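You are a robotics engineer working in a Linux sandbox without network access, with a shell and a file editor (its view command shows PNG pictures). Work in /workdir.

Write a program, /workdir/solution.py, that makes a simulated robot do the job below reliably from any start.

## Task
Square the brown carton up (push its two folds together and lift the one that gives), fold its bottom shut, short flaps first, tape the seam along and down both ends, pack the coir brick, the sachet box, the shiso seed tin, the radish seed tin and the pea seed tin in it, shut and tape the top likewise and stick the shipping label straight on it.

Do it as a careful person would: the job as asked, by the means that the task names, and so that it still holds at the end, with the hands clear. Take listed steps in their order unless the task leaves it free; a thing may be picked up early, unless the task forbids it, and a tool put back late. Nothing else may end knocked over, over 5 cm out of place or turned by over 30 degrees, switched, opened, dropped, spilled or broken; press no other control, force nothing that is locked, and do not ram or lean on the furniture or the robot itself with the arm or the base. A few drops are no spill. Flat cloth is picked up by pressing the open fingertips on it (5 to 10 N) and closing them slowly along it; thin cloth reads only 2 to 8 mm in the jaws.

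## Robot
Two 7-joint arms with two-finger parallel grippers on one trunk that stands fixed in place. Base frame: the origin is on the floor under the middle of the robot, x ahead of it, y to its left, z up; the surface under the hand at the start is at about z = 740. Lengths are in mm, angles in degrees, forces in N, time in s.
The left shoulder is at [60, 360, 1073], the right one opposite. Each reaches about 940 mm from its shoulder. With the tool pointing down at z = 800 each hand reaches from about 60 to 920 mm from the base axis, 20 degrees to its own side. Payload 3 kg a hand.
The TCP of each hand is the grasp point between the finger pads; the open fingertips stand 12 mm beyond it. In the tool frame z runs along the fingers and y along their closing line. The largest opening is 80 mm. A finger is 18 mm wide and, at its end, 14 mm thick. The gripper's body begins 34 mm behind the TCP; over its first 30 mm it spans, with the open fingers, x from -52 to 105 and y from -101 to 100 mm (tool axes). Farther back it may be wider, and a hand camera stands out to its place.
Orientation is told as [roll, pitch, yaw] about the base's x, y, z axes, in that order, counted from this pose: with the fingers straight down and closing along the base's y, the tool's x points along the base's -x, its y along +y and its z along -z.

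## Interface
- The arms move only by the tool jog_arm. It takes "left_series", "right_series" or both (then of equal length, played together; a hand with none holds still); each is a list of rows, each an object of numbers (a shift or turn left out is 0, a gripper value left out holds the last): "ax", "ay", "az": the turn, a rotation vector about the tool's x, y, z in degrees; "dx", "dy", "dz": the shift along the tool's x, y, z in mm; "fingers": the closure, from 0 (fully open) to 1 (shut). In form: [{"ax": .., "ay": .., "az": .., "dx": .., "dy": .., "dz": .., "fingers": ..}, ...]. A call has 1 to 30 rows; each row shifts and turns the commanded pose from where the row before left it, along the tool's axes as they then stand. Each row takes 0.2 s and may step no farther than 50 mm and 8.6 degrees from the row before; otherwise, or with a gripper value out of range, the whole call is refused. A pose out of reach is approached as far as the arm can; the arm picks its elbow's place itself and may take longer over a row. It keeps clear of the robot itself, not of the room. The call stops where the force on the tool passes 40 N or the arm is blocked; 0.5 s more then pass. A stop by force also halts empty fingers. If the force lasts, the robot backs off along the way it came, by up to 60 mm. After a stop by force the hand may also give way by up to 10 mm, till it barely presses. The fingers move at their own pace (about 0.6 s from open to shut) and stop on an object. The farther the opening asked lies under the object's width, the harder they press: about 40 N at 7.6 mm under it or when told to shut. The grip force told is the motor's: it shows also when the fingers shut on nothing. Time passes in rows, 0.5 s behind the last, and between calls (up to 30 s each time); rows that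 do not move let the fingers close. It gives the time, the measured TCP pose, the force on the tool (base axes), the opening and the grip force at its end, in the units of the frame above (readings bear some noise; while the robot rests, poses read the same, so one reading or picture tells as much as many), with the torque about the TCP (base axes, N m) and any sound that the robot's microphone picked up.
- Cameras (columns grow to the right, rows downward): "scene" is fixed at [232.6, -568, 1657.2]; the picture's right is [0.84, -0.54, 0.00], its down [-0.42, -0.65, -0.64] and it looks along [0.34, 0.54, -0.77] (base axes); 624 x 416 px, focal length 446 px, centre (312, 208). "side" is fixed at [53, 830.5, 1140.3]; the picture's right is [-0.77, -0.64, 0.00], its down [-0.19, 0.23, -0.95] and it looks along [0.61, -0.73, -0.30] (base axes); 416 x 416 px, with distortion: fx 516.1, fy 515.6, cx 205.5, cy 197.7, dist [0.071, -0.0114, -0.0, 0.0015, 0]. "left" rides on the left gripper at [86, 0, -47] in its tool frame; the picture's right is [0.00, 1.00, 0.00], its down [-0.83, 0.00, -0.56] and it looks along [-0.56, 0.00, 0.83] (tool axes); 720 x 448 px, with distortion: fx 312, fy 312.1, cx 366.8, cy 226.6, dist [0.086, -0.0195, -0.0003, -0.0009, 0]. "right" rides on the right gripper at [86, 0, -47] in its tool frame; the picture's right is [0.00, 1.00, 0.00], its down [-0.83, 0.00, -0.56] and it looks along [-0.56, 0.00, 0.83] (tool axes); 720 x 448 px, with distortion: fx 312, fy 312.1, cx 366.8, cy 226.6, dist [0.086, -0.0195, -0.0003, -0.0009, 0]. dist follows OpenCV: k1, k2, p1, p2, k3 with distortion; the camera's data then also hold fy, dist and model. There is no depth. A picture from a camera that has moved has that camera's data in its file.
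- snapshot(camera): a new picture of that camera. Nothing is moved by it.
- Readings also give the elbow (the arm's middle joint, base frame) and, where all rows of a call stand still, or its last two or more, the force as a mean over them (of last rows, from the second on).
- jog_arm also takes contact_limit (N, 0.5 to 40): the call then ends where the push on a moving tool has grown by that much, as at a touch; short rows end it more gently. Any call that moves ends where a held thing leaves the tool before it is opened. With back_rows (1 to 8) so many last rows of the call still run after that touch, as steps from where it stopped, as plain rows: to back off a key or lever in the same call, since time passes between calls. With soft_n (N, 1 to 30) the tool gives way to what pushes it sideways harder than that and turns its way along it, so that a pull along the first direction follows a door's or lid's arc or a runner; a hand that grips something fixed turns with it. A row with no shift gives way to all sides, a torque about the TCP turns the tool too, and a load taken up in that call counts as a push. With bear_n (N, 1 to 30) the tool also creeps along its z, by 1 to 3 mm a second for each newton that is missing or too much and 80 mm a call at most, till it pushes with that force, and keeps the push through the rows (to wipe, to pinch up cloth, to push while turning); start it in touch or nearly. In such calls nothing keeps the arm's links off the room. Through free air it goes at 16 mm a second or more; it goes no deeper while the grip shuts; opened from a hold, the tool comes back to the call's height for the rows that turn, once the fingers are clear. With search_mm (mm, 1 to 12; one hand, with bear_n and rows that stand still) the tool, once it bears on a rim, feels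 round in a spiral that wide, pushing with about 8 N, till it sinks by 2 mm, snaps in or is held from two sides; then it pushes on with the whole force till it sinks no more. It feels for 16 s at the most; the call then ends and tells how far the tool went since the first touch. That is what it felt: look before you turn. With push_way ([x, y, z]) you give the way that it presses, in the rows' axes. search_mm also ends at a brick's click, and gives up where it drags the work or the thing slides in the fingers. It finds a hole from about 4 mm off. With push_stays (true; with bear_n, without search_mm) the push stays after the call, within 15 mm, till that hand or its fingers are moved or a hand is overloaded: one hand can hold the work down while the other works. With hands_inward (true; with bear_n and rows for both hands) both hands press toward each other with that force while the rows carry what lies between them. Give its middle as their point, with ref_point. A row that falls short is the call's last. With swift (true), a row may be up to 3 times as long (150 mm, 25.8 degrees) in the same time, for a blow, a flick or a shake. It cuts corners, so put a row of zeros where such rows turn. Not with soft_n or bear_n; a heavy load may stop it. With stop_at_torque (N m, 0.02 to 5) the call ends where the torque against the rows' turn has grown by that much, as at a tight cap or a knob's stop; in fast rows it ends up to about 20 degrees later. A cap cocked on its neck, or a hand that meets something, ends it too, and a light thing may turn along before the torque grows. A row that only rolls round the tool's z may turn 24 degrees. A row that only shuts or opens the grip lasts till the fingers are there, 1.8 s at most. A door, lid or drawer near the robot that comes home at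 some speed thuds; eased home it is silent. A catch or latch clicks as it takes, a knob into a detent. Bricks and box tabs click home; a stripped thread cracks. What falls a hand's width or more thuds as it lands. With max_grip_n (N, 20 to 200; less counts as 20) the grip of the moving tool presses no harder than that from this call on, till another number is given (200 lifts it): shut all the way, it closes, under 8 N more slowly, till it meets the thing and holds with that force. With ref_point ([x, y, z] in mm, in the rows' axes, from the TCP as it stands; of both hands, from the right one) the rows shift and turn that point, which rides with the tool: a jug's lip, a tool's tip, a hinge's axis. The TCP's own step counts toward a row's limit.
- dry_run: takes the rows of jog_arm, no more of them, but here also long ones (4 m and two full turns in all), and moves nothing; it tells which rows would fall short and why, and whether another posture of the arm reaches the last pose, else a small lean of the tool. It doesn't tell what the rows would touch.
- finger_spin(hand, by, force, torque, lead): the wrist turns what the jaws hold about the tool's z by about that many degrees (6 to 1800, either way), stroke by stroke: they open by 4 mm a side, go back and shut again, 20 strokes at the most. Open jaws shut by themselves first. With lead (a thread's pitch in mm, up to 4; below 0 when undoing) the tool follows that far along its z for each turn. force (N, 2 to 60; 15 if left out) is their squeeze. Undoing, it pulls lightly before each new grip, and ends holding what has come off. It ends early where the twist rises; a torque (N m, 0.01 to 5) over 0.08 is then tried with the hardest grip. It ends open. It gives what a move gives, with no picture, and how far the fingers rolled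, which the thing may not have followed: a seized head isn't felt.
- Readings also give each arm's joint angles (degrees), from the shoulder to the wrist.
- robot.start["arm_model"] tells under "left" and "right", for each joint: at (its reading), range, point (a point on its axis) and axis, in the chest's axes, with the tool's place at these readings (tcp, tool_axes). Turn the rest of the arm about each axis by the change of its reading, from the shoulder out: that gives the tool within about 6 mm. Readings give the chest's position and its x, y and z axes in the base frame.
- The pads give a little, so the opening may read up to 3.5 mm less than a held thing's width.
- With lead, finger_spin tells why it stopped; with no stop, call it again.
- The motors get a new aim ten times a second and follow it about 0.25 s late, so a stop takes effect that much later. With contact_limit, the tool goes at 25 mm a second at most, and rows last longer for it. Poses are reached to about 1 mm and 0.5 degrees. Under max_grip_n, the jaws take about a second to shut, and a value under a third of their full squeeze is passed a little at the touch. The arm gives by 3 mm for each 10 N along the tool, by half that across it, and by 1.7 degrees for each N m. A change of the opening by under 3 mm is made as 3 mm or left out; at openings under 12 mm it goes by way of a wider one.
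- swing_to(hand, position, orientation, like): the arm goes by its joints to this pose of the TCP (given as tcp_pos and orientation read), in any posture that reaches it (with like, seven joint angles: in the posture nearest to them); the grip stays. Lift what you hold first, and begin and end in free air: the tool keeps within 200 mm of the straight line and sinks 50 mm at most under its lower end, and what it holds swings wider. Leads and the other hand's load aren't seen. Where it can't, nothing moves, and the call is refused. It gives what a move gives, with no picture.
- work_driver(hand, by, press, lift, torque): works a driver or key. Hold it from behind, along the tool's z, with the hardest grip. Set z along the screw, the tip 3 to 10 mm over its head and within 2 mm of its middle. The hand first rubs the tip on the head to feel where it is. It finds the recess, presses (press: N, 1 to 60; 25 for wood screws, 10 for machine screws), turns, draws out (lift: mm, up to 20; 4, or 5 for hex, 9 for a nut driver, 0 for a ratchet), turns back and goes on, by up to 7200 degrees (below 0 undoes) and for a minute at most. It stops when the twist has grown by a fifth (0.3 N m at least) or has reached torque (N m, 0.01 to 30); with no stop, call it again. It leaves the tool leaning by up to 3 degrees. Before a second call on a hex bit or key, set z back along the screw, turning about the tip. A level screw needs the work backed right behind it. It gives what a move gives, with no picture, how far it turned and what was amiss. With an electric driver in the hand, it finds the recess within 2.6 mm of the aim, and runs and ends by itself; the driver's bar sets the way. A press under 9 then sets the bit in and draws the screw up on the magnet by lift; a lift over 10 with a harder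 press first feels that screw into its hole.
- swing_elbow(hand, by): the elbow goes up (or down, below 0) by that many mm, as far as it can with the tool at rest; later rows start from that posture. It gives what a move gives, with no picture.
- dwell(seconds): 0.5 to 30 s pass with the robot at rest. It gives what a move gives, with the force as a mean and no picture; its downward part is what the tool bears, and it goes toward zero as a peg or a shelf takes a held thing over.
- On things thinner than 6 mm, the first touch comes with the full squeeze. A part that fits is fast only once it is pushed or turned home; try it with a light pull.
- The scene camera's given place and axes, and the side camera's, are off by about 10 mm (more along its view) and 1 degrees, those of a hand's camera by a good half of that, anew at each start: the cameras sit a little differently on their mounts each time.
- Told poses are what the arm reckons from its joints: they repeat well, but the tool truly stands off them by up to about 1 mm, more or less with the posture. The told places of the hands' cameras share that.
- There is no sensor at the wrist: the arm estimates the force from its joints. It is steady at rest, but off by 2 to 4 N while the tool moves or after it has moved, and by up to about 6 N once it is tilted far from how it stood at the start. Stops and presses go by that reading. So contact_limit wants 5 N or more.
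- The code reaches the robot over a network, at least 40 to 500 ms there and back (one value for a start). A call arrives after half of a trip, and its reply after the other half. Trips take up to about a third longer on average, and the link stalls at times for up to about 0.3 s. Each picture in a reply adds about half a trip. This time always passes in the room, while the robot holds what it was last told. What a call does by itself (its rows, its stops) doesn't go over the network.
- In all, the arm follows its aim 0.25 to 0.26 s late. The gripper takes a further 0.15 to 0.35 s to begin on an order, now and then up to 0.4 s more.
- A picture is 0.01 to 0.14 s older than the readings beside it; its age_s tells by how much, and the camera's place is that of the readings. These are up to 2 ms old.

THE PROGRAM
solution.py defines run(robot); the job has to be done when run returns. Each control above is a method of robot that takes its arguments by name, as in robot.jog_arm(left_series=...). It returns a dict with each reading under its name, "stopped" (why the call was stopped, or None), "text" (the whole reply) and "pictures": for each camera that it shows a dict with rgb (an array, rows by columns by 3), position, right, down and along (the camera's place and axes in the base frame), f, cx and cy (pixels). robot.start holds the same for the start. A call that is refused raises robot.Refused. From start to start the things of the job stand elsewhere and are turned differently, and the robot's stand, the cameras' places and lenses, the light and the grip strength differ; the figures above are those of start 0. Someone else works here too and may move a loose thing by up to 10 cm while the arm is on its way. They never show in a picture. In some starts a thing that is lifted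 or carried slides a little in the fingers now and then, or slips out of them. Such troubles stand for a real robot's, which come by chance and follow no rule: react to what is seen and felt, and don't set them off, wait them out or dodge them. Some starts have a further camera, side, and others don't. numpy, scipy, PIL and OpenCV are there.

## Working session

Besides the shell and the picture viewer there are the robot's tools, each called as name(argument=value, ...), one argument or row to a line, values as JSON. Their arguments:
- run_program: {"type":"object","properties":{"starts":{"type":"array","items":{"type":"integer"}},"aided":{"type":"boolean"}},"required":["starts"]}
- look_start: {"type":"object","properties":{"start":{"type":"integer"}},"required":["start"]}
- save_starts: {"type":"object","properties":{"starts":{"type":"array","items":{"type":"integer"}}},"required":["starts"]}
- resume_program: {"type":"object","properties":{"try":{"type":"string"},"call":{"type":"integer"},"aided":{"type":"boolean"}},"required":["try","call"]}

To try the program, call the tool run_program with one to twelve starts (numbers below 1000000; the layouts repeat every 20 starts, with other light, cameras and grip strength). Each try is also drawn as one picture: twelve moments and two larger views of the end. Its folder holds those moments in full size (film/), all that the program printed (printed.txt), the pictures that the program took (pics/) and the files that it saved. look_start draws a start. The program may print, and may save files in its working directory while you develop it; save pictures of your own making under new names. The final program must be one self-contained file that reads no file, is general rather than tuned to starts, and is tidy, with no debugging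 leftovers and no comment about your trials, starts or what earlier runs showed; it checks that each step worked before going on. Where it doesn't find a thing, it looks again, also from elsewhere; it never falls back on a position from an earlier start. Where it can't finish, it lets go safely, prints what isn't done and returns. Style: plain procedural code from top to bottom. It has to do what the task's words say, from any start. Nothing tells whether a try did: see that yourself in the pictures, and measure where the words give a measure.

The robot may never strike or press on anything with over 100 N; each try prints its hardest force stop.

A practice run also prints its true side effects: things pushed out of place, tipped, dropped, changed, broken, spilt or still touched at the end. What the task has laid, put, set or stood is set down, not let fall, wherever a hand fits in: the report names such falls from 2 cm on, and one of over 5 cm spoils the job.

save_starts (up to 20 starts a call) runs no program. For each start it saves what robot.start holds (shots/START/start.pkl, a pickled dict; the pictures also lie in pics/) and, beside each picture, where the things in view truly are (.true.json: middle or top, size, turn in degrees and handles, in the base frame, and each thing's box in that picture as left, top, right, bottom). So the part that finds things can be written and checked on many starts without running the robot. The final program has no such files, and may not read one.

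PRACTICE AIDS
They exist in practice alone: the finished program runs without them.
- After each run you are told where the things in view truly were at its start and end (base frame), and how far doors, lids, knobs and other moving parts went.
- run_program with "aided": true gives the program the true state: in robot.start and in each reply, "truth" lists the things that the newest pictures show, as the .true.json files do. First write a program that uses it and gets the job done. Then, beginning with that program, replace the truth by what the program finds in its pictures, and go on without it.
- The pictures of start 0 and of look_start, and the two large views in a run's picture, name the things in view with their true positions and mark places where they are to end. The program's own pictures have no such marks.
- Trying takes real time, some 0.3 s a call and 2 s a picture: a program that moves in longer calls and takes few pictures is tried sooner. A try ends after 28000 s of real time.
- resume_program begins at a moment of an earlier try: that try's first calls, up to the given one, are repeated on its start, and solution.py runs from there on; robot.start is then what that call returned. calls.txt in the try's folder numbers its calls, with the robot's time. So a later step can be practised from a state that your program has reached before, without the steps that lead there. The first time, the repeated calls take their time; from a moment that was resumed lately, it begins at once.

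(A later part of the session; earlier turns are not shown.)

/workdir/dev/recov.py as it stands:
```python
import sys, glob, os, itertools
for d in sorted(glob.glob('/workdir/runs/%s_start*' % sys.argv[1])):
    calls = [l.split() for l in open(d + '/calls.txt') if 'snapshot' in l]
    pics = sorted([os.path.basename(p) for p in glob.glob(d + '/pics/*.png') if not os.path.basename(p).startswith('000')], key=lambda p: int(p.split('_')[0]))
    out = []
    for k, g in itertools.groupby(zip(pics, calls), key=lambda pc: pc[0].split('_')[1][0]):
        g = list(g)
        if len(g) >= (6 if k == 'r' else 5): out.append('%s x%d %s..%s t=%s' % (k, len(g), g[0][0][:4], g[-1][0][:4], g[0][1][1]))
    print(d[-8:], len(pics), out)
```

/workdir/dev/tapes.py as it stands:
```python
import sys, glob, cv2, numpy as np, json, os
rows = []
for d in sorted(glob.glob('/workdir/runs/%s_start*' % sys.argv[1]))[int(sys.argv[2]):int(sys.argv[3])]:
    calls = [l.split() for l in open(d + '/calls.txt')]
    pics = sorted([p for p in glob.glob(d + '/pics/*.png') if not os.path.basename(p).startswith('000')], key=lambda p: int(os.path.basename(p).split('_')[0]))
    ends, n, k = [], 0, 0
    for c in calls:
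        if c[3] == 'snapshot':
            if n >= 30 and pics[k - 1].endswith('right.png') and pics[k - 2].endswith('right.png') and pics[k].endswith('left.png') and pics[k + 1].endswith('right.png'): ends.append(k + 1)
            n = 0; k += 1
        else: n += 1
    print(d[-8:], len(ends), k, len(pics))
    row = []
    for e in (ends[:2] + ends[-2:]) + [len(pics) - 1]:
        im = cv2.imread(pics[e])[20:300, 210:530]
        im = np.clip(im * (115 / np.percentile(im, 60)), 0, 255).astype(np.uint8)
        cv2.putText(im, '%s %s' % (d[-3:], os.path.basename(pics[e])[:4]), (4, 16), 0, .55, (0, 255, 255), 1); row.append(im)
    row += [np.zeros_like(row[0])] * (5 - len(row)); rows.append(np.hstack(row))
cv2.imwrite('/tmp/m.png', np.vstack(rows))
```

run_program(
  starts=[1104,1106,1107,1108,1110,1111,1112,1115,1117],
)

```text
start 1104: the program ran to its end; ended at 1707 s after 994 calls; force stops 0; side effects: none; picture: runs/160_start1104/film.png
truly, at the start (base frame, mm): brown carton middle [483.0, 106.0, 742.0], turned -70.0 degrees; coir brick middle [494.0, 349.0, 763.0], turned 177.0 degrees; brown carton inside top [441.0, 91.0, 818.0], turned -70.0 degrees; sachet box middle [509.0, 488.0, 761.0], turned 170.0 degrees; shiso seed tin middle [417.0, 520.0, 766.0], turned 166.0 degrees; radish seed tin middle [408.0, 428.0, 766.0], turned 176.0 degrees; pea seed tin middle [398.0, 337.0, 766.0], turned -174.0 degrees; shipping label middle [533.0, -408.0, 815.0], turned -92.0 degrees; brown carton back wall middle [533.0, -35.0, 751.0], turned to 178.0 degrees (shut 90.0, open 0.0); brown carton left wall middle [471.0, 139.0, 748.0], turned to 2.0 degrees (shut 90.0, open 0.0); brown carton front bottom flap middle [399.0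, 76.0, 742.0], turned to 0.0 degrees (shut 90.0, open 0.0); brown carton back bottom flap middle [449.0, -65.0, 751.0], turned to 0.0 degrees (shut 90.0, open 0.0); brown carton left bottom flap middle [391.0, 110.0, 748.0], turned to 0.0 degrees (shut 90.0, open 0.0); brown carton right wall middle [545.0, -69.0, 744.0], turned to 2.0 degrees (shut 90.0, open 0.0); brown carton front top flap middle [566.0, 136.0, 742.0], turned to 0.0 degrees (shut 90.0, open 0.0); brown carton back top flap middle [617.0, -6.0, 751.0], turned to 0.0 degrees (shut 90.0, open 0.0)
truly, at the end (base frame, mm): brown carton middle [511.0, 91.0, 792.0], turned 27.0 degrees; coir brick middle [557.0, 55.0, 763.0], turned 28.0 degrees; brown carton inside top [546.0, 22.0, 748.0], turned 27.0 degrees; sachet box middle [505.0, 37.0, 761.0], turned 28.0 degrees; shiso seed tin middle [547.0, -31.0, 766.0], turned 1.0 degrees; radish seed tin middle [526.0, 59.0, 798.0], turned 72.0 degrees; pea seed tin middle [552.0, 10.0, 803.0], turned 81.0 degrees; shipping label middle [569.0, -1.0, 845.0], turned -62.0 degrees; brown carton back top flap middle [565.0, -11.0, 843.0], turned to 90.2 degrees (shut 90.0, open 0.0); brown carton front top flap middle [528.0, 57.0, 843.0], turned to 90.2 degrees (shut 90.0, open 0.0); brown carton left top flap middle [481.0, -10.0, 839.0], turned to 89.9 degrees (shut 90.0, open 0.0); red tape gun middle [466.0, -247.0, 769.0], turned 12.0 degrees; brown carton right top flap middle [613.0, 55.0, 839.0], turned to 89.9 degrees (shut 90.0, open 0.0); brown carton back wall middle [582.0, -46.0, 792.0], turned to 91.0 degrees (shut 90.0, open 0.0); brown carton left wall middle [447.0, -28.0, 792.0], turned to 89.0 degrees (shut 90.0, open 0.0); brown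 carton right wall middle [647.0, 73.0, 792.0], turned to 89.0 degrees (shut 90.0, open 0.0)
truly, parts that move: brown carton back wall turns from 90 (shut) to 0 (open) degrees: 178 at the start, 45 to 178 on the way, 91 at the end; brown carton left wall turns from 90 (shut) to 0 (open) degrees: 2 at the start, 2 to 135 on the way, 89 at the end; brown carton front bottom flap turns from 90 (shut) to 0 (open) degrees: 0 at the start, -89.3 to 90.3 on the way, 90 at the end; brown carton back bottom flap turns from 90 (shut) to 0 (open) degrees: 0 at the start, -89.3 to 90.3 on the way, 90 at the end; brown carton left bottom flap turns from 90 (shut) to 0 (open) degrees: 0 at the start, 0 to 148.4 on the way, 89.7 at the end; brown carton right wall turns from 90 (shut) to 0 (open) degrees: 2 at the start, 2 to 135 on the way, 89 at the end; brown carton front top flap turns from 90 (shut) to 0 (open) degrees: 0 at the start, -118.6 to 90.3 on the way, 90.2 at the end; brown carton back top flap turns from 90 (shut) to 0 (open) degrees: 0 at the start, -116.4 to 90.3 on the way, 90.2 at the end
The carton is packed, taped and labelled.

start 1106: the program ran to its end; ended at 1887 s after 940 calls; force stops 0; side effects: none; picture: runs/160_start1106/film.png
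truly, at the start (base frame, mm): brown carton middle [610.0, 135.0, 742.0], turned -86.0 degrees; coir brick middle [587.0, 495.0, 763.0], turned 10.0 degrees; brown carton inside top [566.0, 132.0, 818.0], turned -86.0 degrees; sachet box middle [604.0, 356.0, 761.0], turned 3.0 degrees; shiso seed tin middle [700.0, 346.0, 766.0], turned -1.0 degrees; radish seed tin middle [689.0, 437.0, 766.0], turned 9.0 degrees; pea seed tin middle [678.0, 528.0, 766.0], turned 19.0 degrees; shipping label middle [649.0, -406.0, 815.0], turned -95.0 degrees; brown carton back bottom flap middle [531.0, -20.0, 751.0], turned to 0.0 degrees (shut 90.0, open 0.0); brown carton right bottom flap middle [537.0, -55.0, 744.0], turned to -0.0 degrees (shut 90.0, open 0.0); brown carton back wall middle [620.0, -14.0, 751.0], turned to 178.0 degrees (shut 90.0, open 0.0); brown carton right wall middle [622.0, -50.0, 744.0], turned to 2.0 degrees (shut 90.0, open 0.0); brown carton front bottom flap middle [522.0, 130.0, 742.0], turned to 0.0 degrees (shut 90.0, open 0.0); brown carton left bottom flap middle [523.0, 165.0, 748.0], turned to 0.0 degrees (shut 90.0, open 0.0); brown carton back top flap middle [708.0, -9.0, 751.0], turned to 0.0 degrees (shut 90.0, open 0.0); red tape gun middle [630.0, -235.0, 769.0], turned 8.0 degrees
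truly, at the end (base frame, mm): brown carton middle [508.0, 110.0, 792.0], turned 29.0 degrees; coir brick middle [556.0, 76.0, 763.0], turned -150.0 degrees; brown carton inside top [545.0, 42.0, 748.0], turned 29.0 degrees; sachet box middle [506.0, 56.0, 761.0], turned -150.0 degrees; shiso seed tin middle [553.0, -9.0, 766.0], turned -160.0 degrees; radish seed tin middle [525.0, 80.0, 798.0], turned -91.0 degrees; pea seed tin middle [553.0, 33.0, 803.0], turned -79.0 degrees; shipping label middle [565.0, 13.0, 845.0], turned -60.0 degrees; brown carton front top flap middle [527.0, 76.0, 843.0], turned to 90.2 degrees (shut 90.0, open 0.0); brown carton back top flap middle [567.0, 10.0, 843.0], turned to 90.2 degrees (shut 90.0, open 0.0); brown carton left top flap middle [482.0, 8.0, 839.0], turned to 89.9 degrees (shut 90.0, open 0.0); brown carton right top flap middle [612.0, 78.0, 839.0], turned to 89.9 degrees (shut 90.0, open 0.0); brown carton back wall middle [585.0, -23.0, 792.0], turned to 91.4 degrees (shut 90.0, open 0.0); red tape gun middle [625.0, -228.0, 769.0], turned 2.0 degrees; brown carton left wall middle [449.0, -11.0, 792.0], turned to 88.6 degrees (shut 90.0, open 0.0); brown carton right wall middle [645.0, 97.0, 792.0], turned to 88.6 degrees (shut 90.0, open 0.0)
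truly, parts that move: brown carton back bottom flap turns from 90 (shut) to 0 (open) degrees: 0 at the start, -90.1 to 90.3 on the way, 90 at the end; brown carton right bottom flap turns from 90 (shut) to 0 (open) degrees: -0 at the start, -0 to 150.6 on the way, 89.7 at the end; brown carton back wall turns from 90 (shut) to 0 (open) degrees: 178 at the start, 45 to 178 on the way, 91.4 at the end; brown carton right wall turns from 90 (shut) to 0 (open) degrees: 2 at the start, 2 to 135 on the way, 88.6 at the end; brown carton front bottom flap turns from 90 (shut) to 0 (open) degrees: 0 at the start, -88.3 to 90.3 on the way, 90 at the end; brown carton left bottom flap turns from 90 (shut) to 0 (open) degrees: 0 at the start, 0 to 148.1 on the way, 89.7 at the end; brown carton back top flap turns from 90 (shut) to 0 (open) degrees: 0 at the start, -116.2 to 90.3 on the way, 90.2 at the end; brown carton left wall turns from 90 (shut) to 0 (open) degrees: 2 at the start, 2 to 135 on the way, 88.6 at the end
The carton is packed, taped and labelled.

start 1107: the program ran to its end; ended at 2174 s after 1042 calls; force stops 0; side effects: none; picture: runs/160_start1107/film.png
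truly, at the start (base frame, mm): brown carton middle [410.0, 105.0, 742.0], turned -90.0 degrees; coir brick middle [385.0, 419.0, 763.0], turned 76.0 degrees; brown carton inside top [365.0, 105.0, 818.0], turned -90.0 degrees; sachet box middle [519.0, 379.0, 761.0], turned 69.0 degrees; shiso seed tin middle [567.0, 463.0, 766.0], turned 65.0 degrees; radish seed tin middle [479.0, 489.0, 766.0], turned 75.0 degrees; pea seed tin middle [391.0, 515.0, 766.0], turned 85.0 degrees; shipping label middle [472.0, -400.0, 815.0], turned -90.0 degrees; picking board middle [465.0, 443.0, 743.0], turned 73.0 degrees; brown carton back wall middle [410.0, -45.0, 751.0], turned to 178.0 degrees (shut 90.0, open 0.0); brown carton left wall middle [410.0, 140.0, 748.0], turned to 2.0 degrees (shut 90.0, open 0.0); brown carton front bottom flap middle [321.0, 105.0, 742.0], turned to 0.0 degrees (shut 90.0, open 0.0); brown carton back bottom flap middle [321.0, -45.0, 751.0], turned to 0.0 degrees (shut 90.0, open 0.0); brown carton left bottom flap middle [325.0, 140.0, 748.0], turned to 0.0 degrees (shut 90.0, open 0.0); brown carton front top flap middle [499.0, 105.0, 742.0], turned to 0.0 degrees (shut 90.0, open 0.0); brown carton back top flap middle [499.0, -45.0, 751.0], turned to 0.0 degrees (shut 90.0, open 0.0)
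truly, at the end (base frame, mm): brown carton middle [450.0, 105.0, 792.0], turned 28.0 degrees; coir brick middle [498.0, 71.0, 763.0], turned 29.0 degrees; brown carton inside top [485.0, 37.0, 748.0], turned 28.0 degrees; sachet box middle [445.0, 51.0, 761.0], turned 30.0 degrees; shiso seed tin middle [492.0, -14.0, 766.0], turned -98.0 degrees; radish seed tin middle [466.0, 75.0, 798.0], turned -32.0 degrees; pea seed tin middle [493.0, 28.0, 803.0], turned -21.0 degrees; shipping label middle [506.0, 8.0, 845.0], turned -62.0 degrees; brown carton back top flap middle [509.0, 5.0, 843.0], turned to 90.1 degrees (shut 90.0, open 0.0); red tape gun middle [442.0, -233.0, 769.0], turned 0.0 degrees; brown carton front top flap middle [467.0, 71.0, 843.0], turned to 90.2 degrees (shut 90.0, open 0.0); brown carton left top flap middle [422.0, 5.0, 839.0], turned to 90.2 degrees (shut 90.0, open 0.0); brown carton right top flap middle [554.0, 71.0, 839.0], turned to 90.0 degrees (shut 90.0, open 0.0); brown carton back wall middle [526.0, -29.0, 792.0], turned to 92.5 degrees (shut 90.0, open 0.0); brown carton left wall middle [389.0, -14.0, 792.0], turned to 87.5 degrees (shut 90.0, open 0.0); brown carton right wall middle [587.0, 90.0, 792.0], turned to 87.5 degrees (shut 90.0, open 0.0)
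truly, parts that move: brown carton back wall turns from 90 (shut) to 0 (open) degrees: 178 at the start, 45 to 178 on the way, 92.5 at the end; brown carton left wall turns from 90 (shut) to 0 (open) degrees: 2 at the start, 2 to 135 on the way, 87.5 at the end; brown carton front bottom flap turns from 90 (shut) to 0 (open) degrees: 0 at the start, -89.2 to 90.3 on the way, 90 at the end; brown carton back bottom flap turns from 90 (shut) to 0 (open) degrees: 0 at the start, -89.5 to 90.3 on the way, 90 at the end; brown carton left bottom flap turns from 90 (shut) to 0 (open) degrees: 0 at the start, 0 to 149.5 on the way, 89.7 at the end; brown carton front top flap turns from 90 (shut) to 0 (open) degrees: 0 at the start, -118.9 to 90.3 on the way, 90.2 at the end; brown carton back top flap turns from 90 (shut) to 0 (open) degrees: 0 at the start, -115.9 to 90.3 on the way, 90.1 at the end; brown carton right wall turns from 90 (shut) to 0 (open) degrees: 2 at the start, 2 to 135 on the way, 87.5 at the end
The carton is packed, taped and labelled.

start 1108: the program ran to its end; ended at 1776 s after 959 calls; force stops 0; side effects: none; picture: runs/160_start1108/film.png
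truly, at the start (base frame, mm): brown carton middle [560.0, 5.0, 742.0], turned -90.0 degrees; coir brick middle [627.0, 355.0, 763.0], turned -87.0 degrees; brown carton inside top [515.0, 5.0, 818.0], turned -90.0 degrees; sachet box middle [487.0, 356.0, 761.0], turned -94.0 degrees; shiso seed tin middle [464.0, 262.0, 766.0], turned -98.0 degrees; radish seed tin middle [556.0, 261.0, 766.0], turned -88.0 degrees; pea seed tin middle [648.0, 260.0, 766.0], turned -78.0 degrees; shipping label middle [622.0, -500.0, 815.0], turned -90.0 degrees; brown carton back wall middle [560.0, -145.0, 751.0], turned to 178.0 degrees (shut 90.0, open 0.0); brown carton back bottom flap middle [471.0, -145.0, 751.0], turned to 0.0 degrees (shut 90.0, open 0.0); brown carton right wall middle [560.0, -180.0, 744.0], turned to 2.0 degrees (shut 90.0, open 0.0); brown carton right bottom flap middle [475.0, -180.0, 744.0], turned to -0.0 degrees (shut 90.0, open 0.0); brown carton back top flap middle [649.0, -145.0, 751.0], turned to 0.0 degrees (shut 90.0, open 0.0); brown carton front bottom flap middle [471.0, 5.0, 742.0], turned to 0.0 degrees (shut 90.0, open 0.0); brown carton left wall middle [560.0, 40.0, 748.0], turned to 2.0 degrees (shut 90.0, open 0.0); brown carton left bottom flap middle [475.0, 40.0, 748.0], turned to 0.0 degrees (shut 90.0, open 0.0)
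truly, at the end (base frame, mm): brown carton middle [510.0, 4.0, 792.0], turned 29.0 degrees; coir brick middle [560.0, -29.0, 763.0], turned -149.0 degrees; brown carton inside top [547.0, -63.0, 748.0], turned 29.0 degrees; sachet box middle [508.0, -49.0, 761.0], turned -149.0 degrees; shiso seed tin middle [553.0, -114.0, 766.0], turned 100.0 degrees; radish seed tin middle [528.0, -26.0, 798.0], turned 166.0 degrees; pea seed tin middle [556.0, -72.0, 803.0], turned 178.0 degrees; shipping label middle [568.0, -92.0, 845.0], turned -60.0 degrees; brown carton front top flap middle [529.0, -29.0, 843.0], turned to 90.2 degrees (shut 90.0, open 0.0); brown carton back top flap middle [571.0, -94.0, 843.0], turned to 90.2 degrees (shut 90.0, open 0.0); brown carton left top flap middle [485.0, -96.0, 839.0], turned to 89.9 degrees (shut 90.0, open 0.0); brown carton right top flap middle [615.0, -28.0, 839.0], turned to 89.9 degrees (shut 90.0, open 0.0); red tape gun middle [590.0, -335.0, 769.0], turned 1.0 degrees; brown carton back wall middle [590.0, -128.0, 792.0], turned to 92.5 degrees (shut 90.0, open 0.0); brown carton left wall middle [452.0, -116.0, 792.0], turned to 87.5 degrees (shut 90.0, open 0.0); brown carton right wall middle [648.0, -8.0, 792.0], turned to 87.5 degrees (shut 90.0, open 0.0)
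truly, parts that move: brown carton back wall turns from 90 (shut) to 0 (open) degrees: 178 at the start, 45 to 178 on the way, 92.5 at the end; brown carton back bottom flap turns from 90 (shut) to 0 (open) degrees: 0 at the start, -89.5 to 90.3 on the way, 90 at the end; brown carton right wall turns from 90 (shut) to 0 (open) degrees: 2 at the start, 2 to 135 on the way, 87.5 at the end; brown carton right bottom flap turns from 90 (shut) to 0 (open) degrees: -0 at the start, -0 to 152.6 on the way, 89.7 at the end; brown carton back top flap turns from 90 (shut) to 0 (open) degrees: 0 at the start, -117.1 to 90.3 on the way, 90.2 at the end; brown carton front bottom flap turns from 90 (shut) to 0 (open) degrees: 0 at the start, -89.4 to 90.3 on the way, 90 at the end; brown carton left wall turns from 90 (shut) to 0 (open) degrees: 2 at the start, 2 to 135 on the way, 87.5 at the end; brown carton left bottom flap turns from 90 (shut) to 0 (open) degrees: 0 at the start, 0 to 151.7 on the way, 89.7 at the end
The carton is packed, taped and labelled.

start 1110: the program ran to its end; ended at 2060 s after 1242 calls; force stops 0; side effects: kit label is still touched; picture: runs/160_start1110/film.png
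truly, at the start (base frame, mm): brown carton middle [648.0, 204.0, 742.0], turned -78.0 degrees; coir brick middle [548.0, 431.0, 763.0], turned 103.0 degrees; brown carton inside top [604.0, 195.0, 818.0], turned -78.0 degrees; sachet box middle [686.0, 456.0, 761.0], turned 96.0 degrees; shiso seed tin middle [691.0, 553.0, 766.0], turned 92.0 degrees; radish seed tin middle [600.0, 536.0, 766.0], turned 102.0 degrees; pea seed tin middle [510.0, 520.0, 766.0], turned 112.0 degrees; shipping label middle [700.0, -362.0, 815.0], turned -85.0 degrees; brown carton back bottom flap middle [592.0, 39.0, 751.0], turned to 0.0 degrees (shut 90.0, open 0.0); brown carton right bottom flap middle [603.0, 6.0, 744.0], turned to -0.0 degrees (shut 90.0, open 0.0); brown carton front bottom flap middle [561.0, 186.0, 742.0], turned to 0.0 degrees (shut 90.0, open 0.0); brown carton left bottom flap middle [557.0, 221.0, 748.0], turned to 0.0 degrees (shut 90.0, open 0.0); brown carton back wall middle [679.0, 58.0, 751.0], turned to 178.0 degrees (shut 90.0, open 0.0); red tape gun middle [620.0, -154.0, 769.0], turned 10.0 degrees; brown carton left wall middle [640.0, 239.0, 748.0], turned to 2.0 degrees (shut 90.0, open 0.0); brown carton back top flap middle [766.0, 76.0, 751.0], turned to 0.0 degrees (shut 90.0, open 0.0)
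truly, at the end (base frame, mm): brown carton middle [564.0, 186.0, 792.0], turned 28.0 degrees; coir brick middle [612.0, 152.0, 763.0], turned 29.0 degrees; brown carton inside top [600.0, 119.0, 748.0], turned 28.0 degrees; sachet box middle [560.0, 133.0, 761.0], turned 29.0 degrees; shiso seed tin middle [606.0, 67.0, 766.0], turned -87.0 degrees; radish seed tin middle [580.0, 157.0, 798.0], turned 1.0 degrees; pea seed tin middle [608.0, 110.0, 803.0], turned 12.0 degrees; shipping label middle [615.0, -107.0, 1016.0], turned 180.0 degrees; brown carton front top flap middle [582.0, 153.0, 843.0], turned to 90.1 degrees (shut 90.0, open 0.0); brown carton back top flap middle [621.0, 86.0, 843.0], turned to 89.9 degrees (shut 90.0, open 0.0); brown carton left top flap middle [536.0, 85.0, 839.0], turned to 89.8 degrees (shut 90.0, open 0.0); red tape gun middle [619.0, -159.0, 769.0], turned 9.0 degrees; brown carton right top flap middle [666.0, 154.0, 839.0], turned to 89.8 degrees (shut 90.0, open 0.0); brown carton back wall middle [639.0, 52.0, 792.0], turned to 90.9 degrees (shut 90.0, open 0.0); brown carton left wall middle [503.0, 66.0, 792.0], turned to 89.1 degrees (shut 90.0, open 0.0); brown carton right wall middle [700.0, 172.0, 792.0], turned to 89.1 degrees (shut 90.0, open 0.0)
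truly, parts that move: brown carton back bottom flap turns from 90 (shut) to 0 (open) degrees: 0 at the start, -88.9 to 90.3 on the way, 90 at the end; brown carton right bottom flap turns from 90 (shut) to 0 (open) degrees: -0 at the start, -0 to 152.2 on the way, 89.7 at the end; brown carton front bottom flap turns from 90 (shut) to 0 (open) degrees: 0 at the start, -89.4 to 90.3 on the way, 90 at the end; brown carton left bottom flap turns from 90 (shut) to 0 (open) degrees: 0 at the start, 0 to 146.8 on the way, 89.7 at the end; brown carton back wall turns from 90 (shut) to 0 (open) degrees: 178 at the start, 45 to 178 on the way, 90.9 at the end; brown carton left wall turns from 90 (shut) to 0 (open) degrees: 2 at the start, 2 to 135 on the way, 89.1 at the end; brown carton back top flap turns from 90 (shut) to 0 (open) degrees: 0 at the start, -115.9 to 90.3 on the way, 89.9 at the end; brown carton left top flap turns from 90 (shut) to 0 (open) degrees: 0 at the start, -126.9 to 152.1 on the way, 89.8 at the end
Stopped, because the label is not to be seen. Not done: sticking the label on.

start 1111: the program ran to its end; ended at 1968 s after 1136 calls; force stops 0; side effects: none; picture: runs/160_start1111/film.png
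truly, at the start (base frame, mm): brown carton middle [582.0, 53.0, 742.0], turned -95.0 degrees; coir brick middle [579.0, 254.0, 763.0], turned 98.0 degrees; brown carton inside top [538.0, 57.0, 818.0], turned -95.0 degrees; sachet box middle [719.0, 265.0, 761.0], turned 91.0 degrees; shiso seed tin middle [733.0, 361.0, 766.0], turned 87.0 degrees; radish seed tin middle [641.0, 353.0, 766.0], turned 97.0 degrees; pea seed tin middle [550.0, 346.0, 766.0], turned 107.0 degrees; shipping label middle [660.0, -506.0, 815.0], turned -94.0 degrees; brown carton back bottom flap middle [481.0, -89.0, 751.0], turned to 0.0 degrees (shut 90.0, open 0.0); brown carton right bottom flap middle [482.0, -124.0, 744.0], turned to -0.0 degrees (shut 90.0, open 0.0); brown carton back wall middle [570.0, -97.0, 751.0], turned to 178.0 degrees (shut 90.0, open 0.0); brown carton right wall middle [567.0, -132.0, 744.0], turned to 2.0 degrees (shut 90.0, open 0.0); brown carton front bottom flap middle [494.0, 60.0, 742.0], turned to 0.0 degrees (shut 90.0, open 0.0); brown carton back top flap middle [658.0, -104.0, 751.0], turned to 0.0 degrees (shut 90.0, open 0.0); brown carton left bottom flap middle [501.0, 95.0, 748.0], turned to 0.0 degrees (shut 90.0, open 0.0); brown carton left wall middle [585.0, 88.0, 748.0], turned to 2.0 degrees (shut 90.0, open 0.0)
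truly, at the end (base frame, mm): brown carton middle [521.0, 16.0, 792.0], turned 28.0 degrees; coir brick middle [570.0, -19.0, 763.0], turned 29.0 degrees; brown carton inside top [557.0, -52.0, 748.0], turned 28.0 degrees; sachet box middle [517.0, -39.0, 761.0], turned 30.0 degrees; shiso seed tin middle [562.0, -104.0, 766.0], turned -68.0 degrees; radish seed tin middle [537.0, -14.0, 798.0], turned -10.0 degrees; pea seed tin middle [564.0, -61.0, 803.0], turned 2.0 degrees; shipping label middle [579.0, -79.0, 845.0], turned -62.0 degrees; brown carton front top flap middle [539.0, -18.0, 843.0], turned to 90.2 degrees (shut 90.0, open 0.0); brown carton back top flap middle [579.0, -84.0, 843.0], turned to 90.2 degrees (shut 90.0, open 0.0); brown carton left top flap middle [493.0, -85.0, 839.0], turned to 89.9 degrees (shut 90.0, open 0.0); brown carton right top flap middle [625.0, -18.0, 839.0], turned to 89.9 degrees (shut 90.0, open 0.0); red tape gun middle [607.0, -325.0, 769.0], turned 10.0 degrees; brown carton back wall middle [597.0, -118.0, 792.0], turned to 91.8 degrees (shut 90.0, open 0.0); brown carton left wall middle [460.0, -104.0, 792.0], turned to 88.2 degrees (shut 90.0, open 0.0); brown carton right wall middle [658.0, 1.0, 792.0], turned to 88.2 degrees (shut 90.0, open 0.0)
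truly, parts that move: brown carton back bottom flap turns from 90 (shut) to 0 (open) degrees: 0 at the start, -89.5 to 90.3 on the way, 90 at the end; brown carton right bottom flap turns from 90 (shut) to 0 (open) degrees: -0 at the start, -0 to 149.7 on the way, 89.7 at the end; brown carton back wall turns from 90 (shut) to 0 (open) degrees: 178 at the start, 45 to 178 on the way, 91.8 at the end; brown carton right wall turns from 90 (shut) to 0 (open) degrees: 2 at the start, 2 to 135 on the way, 88.2 at the end; brown carton front bottom flap turns from 90 (shut) to 0 (open) degrees: 0 at the start, -87.9 to 90.3 on the way, 90 at the end; brown carton back top flap turns from 90 (shut) to 0 (open) degrees: 0 at the start, -115.2 to 90.3 on the way, 90.2 at the end; brown carton left bottom flap turns from 90 (shut) to 0 (open) degrees: 0 at the start, 0 to 150.7 on the way, 89.7 at the end; brown carton left wall turns from 90 (shut) to 0 (open) degrees: 2 at the start, 2 to 135 on the way, 88.2 at the end
The carton is packed, taped and labelled.

start 1112: the program ran to its end; ended at 1707 s after 962 calls; force stops 0; side effects: none; picture: runs/160_start1112/film.png
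truly, at the start (base frame, mm): brown carton middle [537.0, -23.0, 742.0], turned -80.0 degrees; coir brick middle [643.0, 393.0, 763.0], turned -36.0 degrees; brown carton inside top [493.0, -31.0, 818.0], turned -80.0 degrees; sachet box middle [555.0, 283.0, 761.0], turned -43.0 degrees; shiso seed tin middle [615.0, 207.0, 766.0], turned -47.0 degrees; radish seed tin middle [672.0, 279.0, 766.0], turned -37.0 degrees; pea seed tin middle [730.0, 351.0, 766.0], turned -27.0 degrees; shipping label middle [622.0, -550.0, 815.0], turned -90.0 degrees; brown carton back wall middle [563.0, -171.0, 751.0], turned to 178.0 degrees (shut 90.0, open 0.0); brown carton right wall middle [569.0, -206.0, 744.0], turned to 2.0 degrees (shut 90.0, open 0.0); brown carton back top flap middle [650.0, -156.0, 751.0], turned to 0.0 degrees (shut 90.0, open 0.0); brown carton right top flap middle [652.0, -191.0, 744.0], turned to -0.0 degrees (shut 90.0, open 0.0); brown carton back bottom flap middle [475.0, -186.0, 751.0], turned to 0.0 degrees (shut 90.0, open 0.0); brown carton right bottom flap middle [485.0, -220.0, 744.0], turned to -0.0 degrees (shut 90.0, open 0.0); red tape gun middle [591.0, -386.0, 769.0], turned 9.0 degrees; brown carton front top flap middle [624.0, -8.0, 742.0], turned to 0.0 degrees (shut 90.0, open 0.0)
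truly, at the end (base frame, mm): brown carton middle [516.0, -37.0, 792.0], turned 28.0 degrees; coir brick middle [561.0, -73.0, 763.0], turned -153.0 degrees; brown carton inside top [551.0, -105.0, 748.0], turned 28.0 degrees; sachet box middle [508.0, -92.0, 762.0], turned -151.0 degrees; shiso seed tin middle [554.0, -158.0, 766.0], turned 148.0 degrees; radish seed tin middle [530.0, -68.0, 798.0], turned -142.0 degrees; pea seed tin middle [558.0, -117.0, 803.0], turned -123.0 degrees; shipping label middle [571.0, -133.0, 845.0], turned -62.0 degrees; brown carton front top flap middle [533.0, -71.0, 843.0], turned to 90.2 degrees (shut 90.0, open 0.0); brown carton back top flap middle [572.0, -138.0, 843.0], turned to 90.2 degrees (shut 90.0, open 0.0); brown carton left top flap middle [487.0, -138.0, 839.0], turned to 89.9 degrees (shut 90.0, open 0.0); brown carton right top flap middle [618.0, -70.0, 839.0], turned to 89.9 degrees (shut 90.0, open 0.0); red tape gun middle [582.0, -379.0, 769.0], turned 6.0 degrees; brown carton back wall middle [590.0, -172.0, 792.0], turned to 91.1 degrees (shut 90.0, open 0.0); brown carton left wall middle [454.0, -157.0, 792.0], turned to 88.9 degrees (shut 90.0, open 0.0); brown carton right wall middle [652.0, -52.0, 792.0], turned to 88.9 degrees (shut 90.0, open 0.0)
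truly, parts that move: brown carton back wall turns from 90 (shut) to 0 (open) degrees: 178 at the start, 45 to 178 on the way, 91.1 at the end; brown carton right wall turns from 90 (shut) to 0 (open) degrees: 2 at the start, 2 to 135 on the way, 88.9 at the end; brown carton back top flap turns from 90 (shut) to 0 (open) degrees: 0 at the start, -116.4 to 90.3 on the way, 90.2 at the end; brown carton right top flap turns from 90 (shut) to 0 (open) degrees: -0 at the start, -127.2 to 147.8 on the way, 89.9 at the end; brown carton back bottom flap turns from 90 (shut) to 0 (open) degrees: 0 at the start, -88.6 to 90.3 on the way, 90 at the end; brown carton right bottom flap turns from 90 (shut) to 0 (open) degrees: -0 at the start, -0 to 150.3 on the way, 89.7 at the end; brown carton front top flap turns from 90 (shut) to 0 (open) degrees: 0 at the start, -117.4 to 90.3 on the way, 90.2 at the end; brown carton left top flap turns from 90 (shut) to 0 (open) degrees: 0 at the start, -126.7 to 152.3 on the way, 89.9 at the end
The carton is packed, taped and labelled.

start 1115: the program ran to its end; ended at 1713 s after 934 calls; force stops 0; side effects: none; picture: runs/160_start1115/film.png
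truly, at the start (base frame, mm): brown carton middle [503.0, 77.0, 742.0], turned -94.0 degrees; coir brick middle [672.0, 338.0, 763.0], turned -168.0 degrees; brown carton inside top [459.0, 81.0, 818.0], turned -94.0 degrees; sachet box middle [650.0, 476.0, 761.0], turned -175.0 degrees; shiso seed tin middle [554.0, 483.0, 766.0], turned -179.0 degrees; radish seed tin middle [569.0, 392.0, 766.0], turned -169.0 degrees; pea seed tin middle [583.0, 301.0, 766.0], turned -159.0 degrees; shipping label middle [621.0, -471.0, 815.0], turned -79.0 degrees; brown carton back top flap middle [581.0, -78.0, 751.0], turned to 0.0 degrees (shut 90.0, open 0.0); brown carton right top flap middle [575.0, -113.0, 744.0], turned to -0.0 degrees (shut 90.0, open 0.0); brown carton back wall middle [493.0, -72.0, 751.0], turned to 178.0 degrees (shut 90.0, open 0.0); brown carton right wall middle [490.0, -107.0, 744.0], turned to 2.0 degrees (shut 90.0, open 0.0); red tape gun middle [550.0, -280.0, 769.0], turned 13.0 degrees; brown carton back bottom flap middle [404.0, -66.0, 751.0], turned to 0.0 degrees (shut 90.0, open 0.0); brown carton right bottom flap middle [406.0, -101.0, 744.0], turned to -0.0 degrees (shut 90.0, open 0.0); brown carton front top flap middle [592.0, 71.0, 742.0], turned to 0.0 degrees (shut 90.0, open 0.0)
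truly, at the end (base frame, mm): brown carton middle [512.0, 60.0, 792.0], turned 29.0 degrees; coir brick middle [560.0, 26.0, 763.0], turned 30.0 degrees; brown carton inside top [548.0, -7.0, 748.0], turned 29.0 degrees; sachet box middle [508.0, 6.0, 761.0], turned 30.0 degrees; shiso seed tin middle [553.0, -60.0, 766.0], turned 19.0 degrees; radish seed tin middle [528.0, 29.0, 798.0], turned 86.0 degrees; pea seed tin middle [556.0, -19.0, 803.0], turned 97.0 degrees; shipping label middle [568.0, -37.0, 845.0], turned -61.0 degrees; brown carton front top flap middle [530.0, 27.0, 843.0], turned to 90.2 degrees (shut 90.0, open 0.0); brown carton back top flap middle [569.0, -40.0, 843.0], turned to 90.2 degrees (shut 90.0, open 0.0); brown carton left top flap middle [485.0, -42.0, 839.0], turned to 89.9 degrees (shut 90.0, open 0.0); red tape gun middle [550.0, -276.0, 769.0], turned 13.0 degrees; brown carton right top flap middle [615.0, 28.0, 839.0], turned to 89.9 degrees (shut 90.0, open 0.0); brown carton back wall middle [587.0, -74.0, 792.0], turned to 91.1 degrees (shut 90.0, open 0.0); brown carton left wall middle [451.0, -60.0, 792.0], turned to 88.9 degrees (shut 90.0, open 0.0); brown carton right wall middle [648.0, 47.0, 792.0], turned to 88.9 degrees (shut 90.0, open 0.0)
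truly, parts that move: brown carton back top flap turns from 90 (shut) to 0 (open) degrees: 0 at the start, -114 to 90.3 on the way, 90.2 at the end; brown carton right top flap turns from 90 (shut) to 0 (open) degrees: -0 at the start, -127.5 to 149.7 on the way, 89.9 at the end; brown carton back wall turns from 90 (shut) to 0 (open) degrees: 178 at the start, 45 to 178 on the way, 91.1 at the end; brown carton right wall turns from 90 (shut) to 0 (open) degrees: 2 at the start, 2 to 135 on the way, 88.9 at the end; brown carton back bottom flap turns from 90 (shut) to 0 (open) degrees: 0 at the start, -89.3 to 90.3 on the way, 90 at the end; brown carton right bottom flap turns from 90 (shut) to 0 (open) degrees: -0 at the start, -0 to 148.2 on the way, 89.7 at the end; brown carton front top flap turns from 90 (shut) to 0 (open) degrees: 0 at the start, -120.1 to 90.3 on the way, 90.2 at the end; brown carton left bottom flap turns from 90 (shut) to 0 (open) degrees: 0 at the start, 0 to 148.5 on the way, 89.7 at the end
The carton is packed, taped and labelled.

start 1117: the program ran to its end; ended at 1578 s after 973 calls; force stops 0; side effects: none; picture: runs/160_start1117/film.png
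truly, at the start (base frame, mm): brown carton middle [409.0, 48.0, 742.0], turned -70.0 degrees; coir brick middle [524.0, 294.0, 763.0], turned -167.0 degrees; brown carton inside top [367.0, 33.0, 818.0], turned -70.0 degrees; sachet box middle [499.0, 431.0, 761.0], turned -174.0 degrees; shiso seed tin middle [402.0, 436.0, 766.0], turned -178.0 degrees; radish seed tin middle [419.0, 345.0, 766.0], turned -168.0 degrees; pea seed tin middle [436.0, 255.0, 766.0], turned -158.0 degrees; shipping label middle [550.0, -454.0, 815.0], turned -94.0 degrees; brown carton back wall middle [461.0, -92.0, 751.0], turned to 178.0 degrees (shut 90.0, open 0.0); brown carton back top flap middle [544.0, -61.0, 751.0], turned to 0.0 degrees (shut 90.0, open 0.0); brown carton right wall middle [473.0, -125.0, 744.0], turned to 2.0 degrees (shut 90.0, open 0.0); brown carton back bottom flap middle [378.0, -123.0, 751.0], turned to 0.0 degrees (shut 90.0, open 0.0); picking board middle [466.0, 354.0, 743.0], turned -170.0 degrees; brown carton right bottom flap middle [394.0, -155.0, 744.0], turned to -0.0 degrees (shut 90.0, open 0.0); brown carton front top flap middle [492.0, 79.0, 742.0], turned to 0.0 degrees (shut 90.0, open 0.0); brown carton left wall middle [397.0, 81.0, 748.0], turned to 2.0 degrees (shut 90.0, open 0.0)
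truly, at the end (base frame, mm): brown carton middle [515.0, 54.0, 792.0], turned 28.0 degrees; coir brick middle [564.0, 22.0, 763.0], turned 29.0 degrees; brown carton inside top [551.0, -13.0, 748.0], turned 28.0 degrees; sachet box middle [510.0, 1.0, 761.0], turned 29.0 degrees; shiso seed tin middle [555.0, -66.0, 766.0], turned 19.0 degrees; radish seed tin middle [532.0, 25.0, 798.0], turned 92.0 degrees; pea seed tin middle [558.0, -25.0, 803.0], turned 102.0 degrees; shipping label middle [571.0, -42.0, 845.0], turned -62.0 degrees; brown carton back top flap middle [572.0, -46.0, 843.0], turned to 90.2 degrees (shut 90.0, open 0.0); brown carton front top flap middle [533.0, 21.0, 843.0], turned to 90.2 degrees (shut 90.0, open 0.0); brown carton left top flap middle [487.0, -46.0, 839.0], turned to 89.9 degrees (shut 90.0, open 0.0); red tape gun middle [488.0, -288.0, 769.0], turned 8.0 degrees; brown carton right top flap middle [618.0, 21.0, 839.0], turned to 89.9 degrees (shut 90.0, open 0.0); brown carton back wall middle [590.0, -80.0, 792.0], turned to 91.5 degrees (shut 90.0, open 0.0); brown carton left wall middle [454.0, -65.0, 792.0], turned to 88.5 degrees (shut 90.0, open 0.0); brown carton right wall middle [651.0, 40.0, 792.0], turned to 88.5 degrees (shut 90.0, open 0.0)
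truly, parts that move: brown carton back wall turns from 90 (shut) to 0 (open) degrees: 178 at the start, 45 to 178 on the way, 91.5 at the end; brown carton back top flap turns from 90 (shut) to 0 (open) degrees: 0 at the start, -117.8 to 90.3 on the way, 90.2 at the end; brown carton right wall turns from 90 (shut) to 0 (open) degrees: 2 at the start, 2 to 135 on the way, 88.5 at the end; brown carton back bottom flap turns from 90 (shut) to 0 (open) degrees: 0 at the start, -89.9 to 90.3 on the way, 90 at the end; brown carton right bottom flap turns from 90 (shut) to 0 (open) degrees: -0 at the start, -0 to 151.4 on the way, 89.7 at the end; brown carton front top flap turns from 90 (shut) to 0 (open) degrees: 0 at the start, -117.3 to 90.3 on the way, 90.2 at the end; brown carton left wall turns from 90 (shut) to 0 (open) degrees: 2 at the start, 2 to 135 on the way, 88.5 at the end; brown carton left top flap turns from 90 (shut) to 0 (open) degrees: 0 at the start, -126.5 to 151.9 on the way, 89.9 at the end
The carton is packed, taped and labelled.
```

```bash
cd /workdir; python3 dev/tapes.py 160 0 5; cp /tmp/m.png /tmp/m1.png;  python3 dev/tapes.py 160 5 9; cp /tmp/m.png /tmp/m2.png; python3 dev/tapes.py 159 0 2; cp /tmp/m.png /tmp/m3.png; cd dev; python3 recov.py 160; python3 recov.py 159; ls ../runs/160_start1110/pics | grep png | tail -50 | tr '\n' ' '; cat mm.py
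```

```text
tart1104 4 167 167
tart1106 4 168 168
tart1107 4 176 176
tart1108 4 168 168
tart1110 5 225 225
tart1111 4 210 210
tart1112 4 168 168
tart1115 4 163 163
tart1117 4 167 167
tart1000 4 165 165
tart1102 4 168 168
tart1104 167 []
tart1106 168 []
tart1107 176 []
tart1108 168 []
tart1110 225 ['l x7 619_..639_ t=967.8', 'l x7 671_..691_ t=1033.6', 'r x7 1194..1222 t=1906.1', 'r x7 1231..1258 t=1955.0', 'r x7 1269..1301 t=2007.0']
tart1111 210 ['r x32 282_..435_ t=430.0', 'l x7 767_..786_ t=1237.5']
tart1112 168 []
tart1115 163 []
tart1117 167 []
tart1000 165 []
tart1102 168 []
723_left.png 724_right.png 729_left.png 730_left.png 731_right.png 734_left.png 748_left.png 755_left.png 756_right.png 761_left.png 762_left.png 763_right.png 766_left.png 780_left.png 786_left.png 787_right.png 791_left.png 792_right.png 803_left.png 804_right.png 808_left.png 809_right.png 820_left.png 821_right.png 827_left.png 828_right.png 840_left.png 841_right.png 846_left.png 847_right.png 857_right.png 860_right.png 908_left.png 909_right.png 915_left.png 916_right.png 928_left.png 929_right.png 935_left.png 936_right.png 948_left.png 949_right.png 956_left.png 957_right.png 968_left.png 969_right.png 972_left.png 973_right.png 982_right.png 985_right.png import sys, glob, os, cv2, numpy as np
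# mm.py run lo hi [cam]  -> montage of pictures numbered lo..hi
rows = []
for spec in sys.argv[1:]:
    run, lo, hi, cam = spec.split(':')
    pics = sorted(glob.glob('/workdir/runs/%s/pics/*%s.png' % (run, cam)), key=lambda p: int(os.path.basename(p).split('_')[0]))
    for p in pics:
        n = int(os.path.basename(p).split('_')[0])
        if int(lo) <= n <= int(hi):
            im = cv2.resize(cv2.imread(p), (320, 200), interpolation=cv2.INTER_AREA)
            cv2.putText(im, '%s %d' % (run[-3:], n), (4, 16), 0, .55, (0, 255, 255), 1); rows.append(im)
while len(rows) % 5: rows.append(np.zeros_like(rows[0]))
cv2.imwrite('/tmp/m.png', np.vstack([np.hstack(rows[i:i + 5]) for i in range(0, len(rows), 5)]))
print(len(rows))
```

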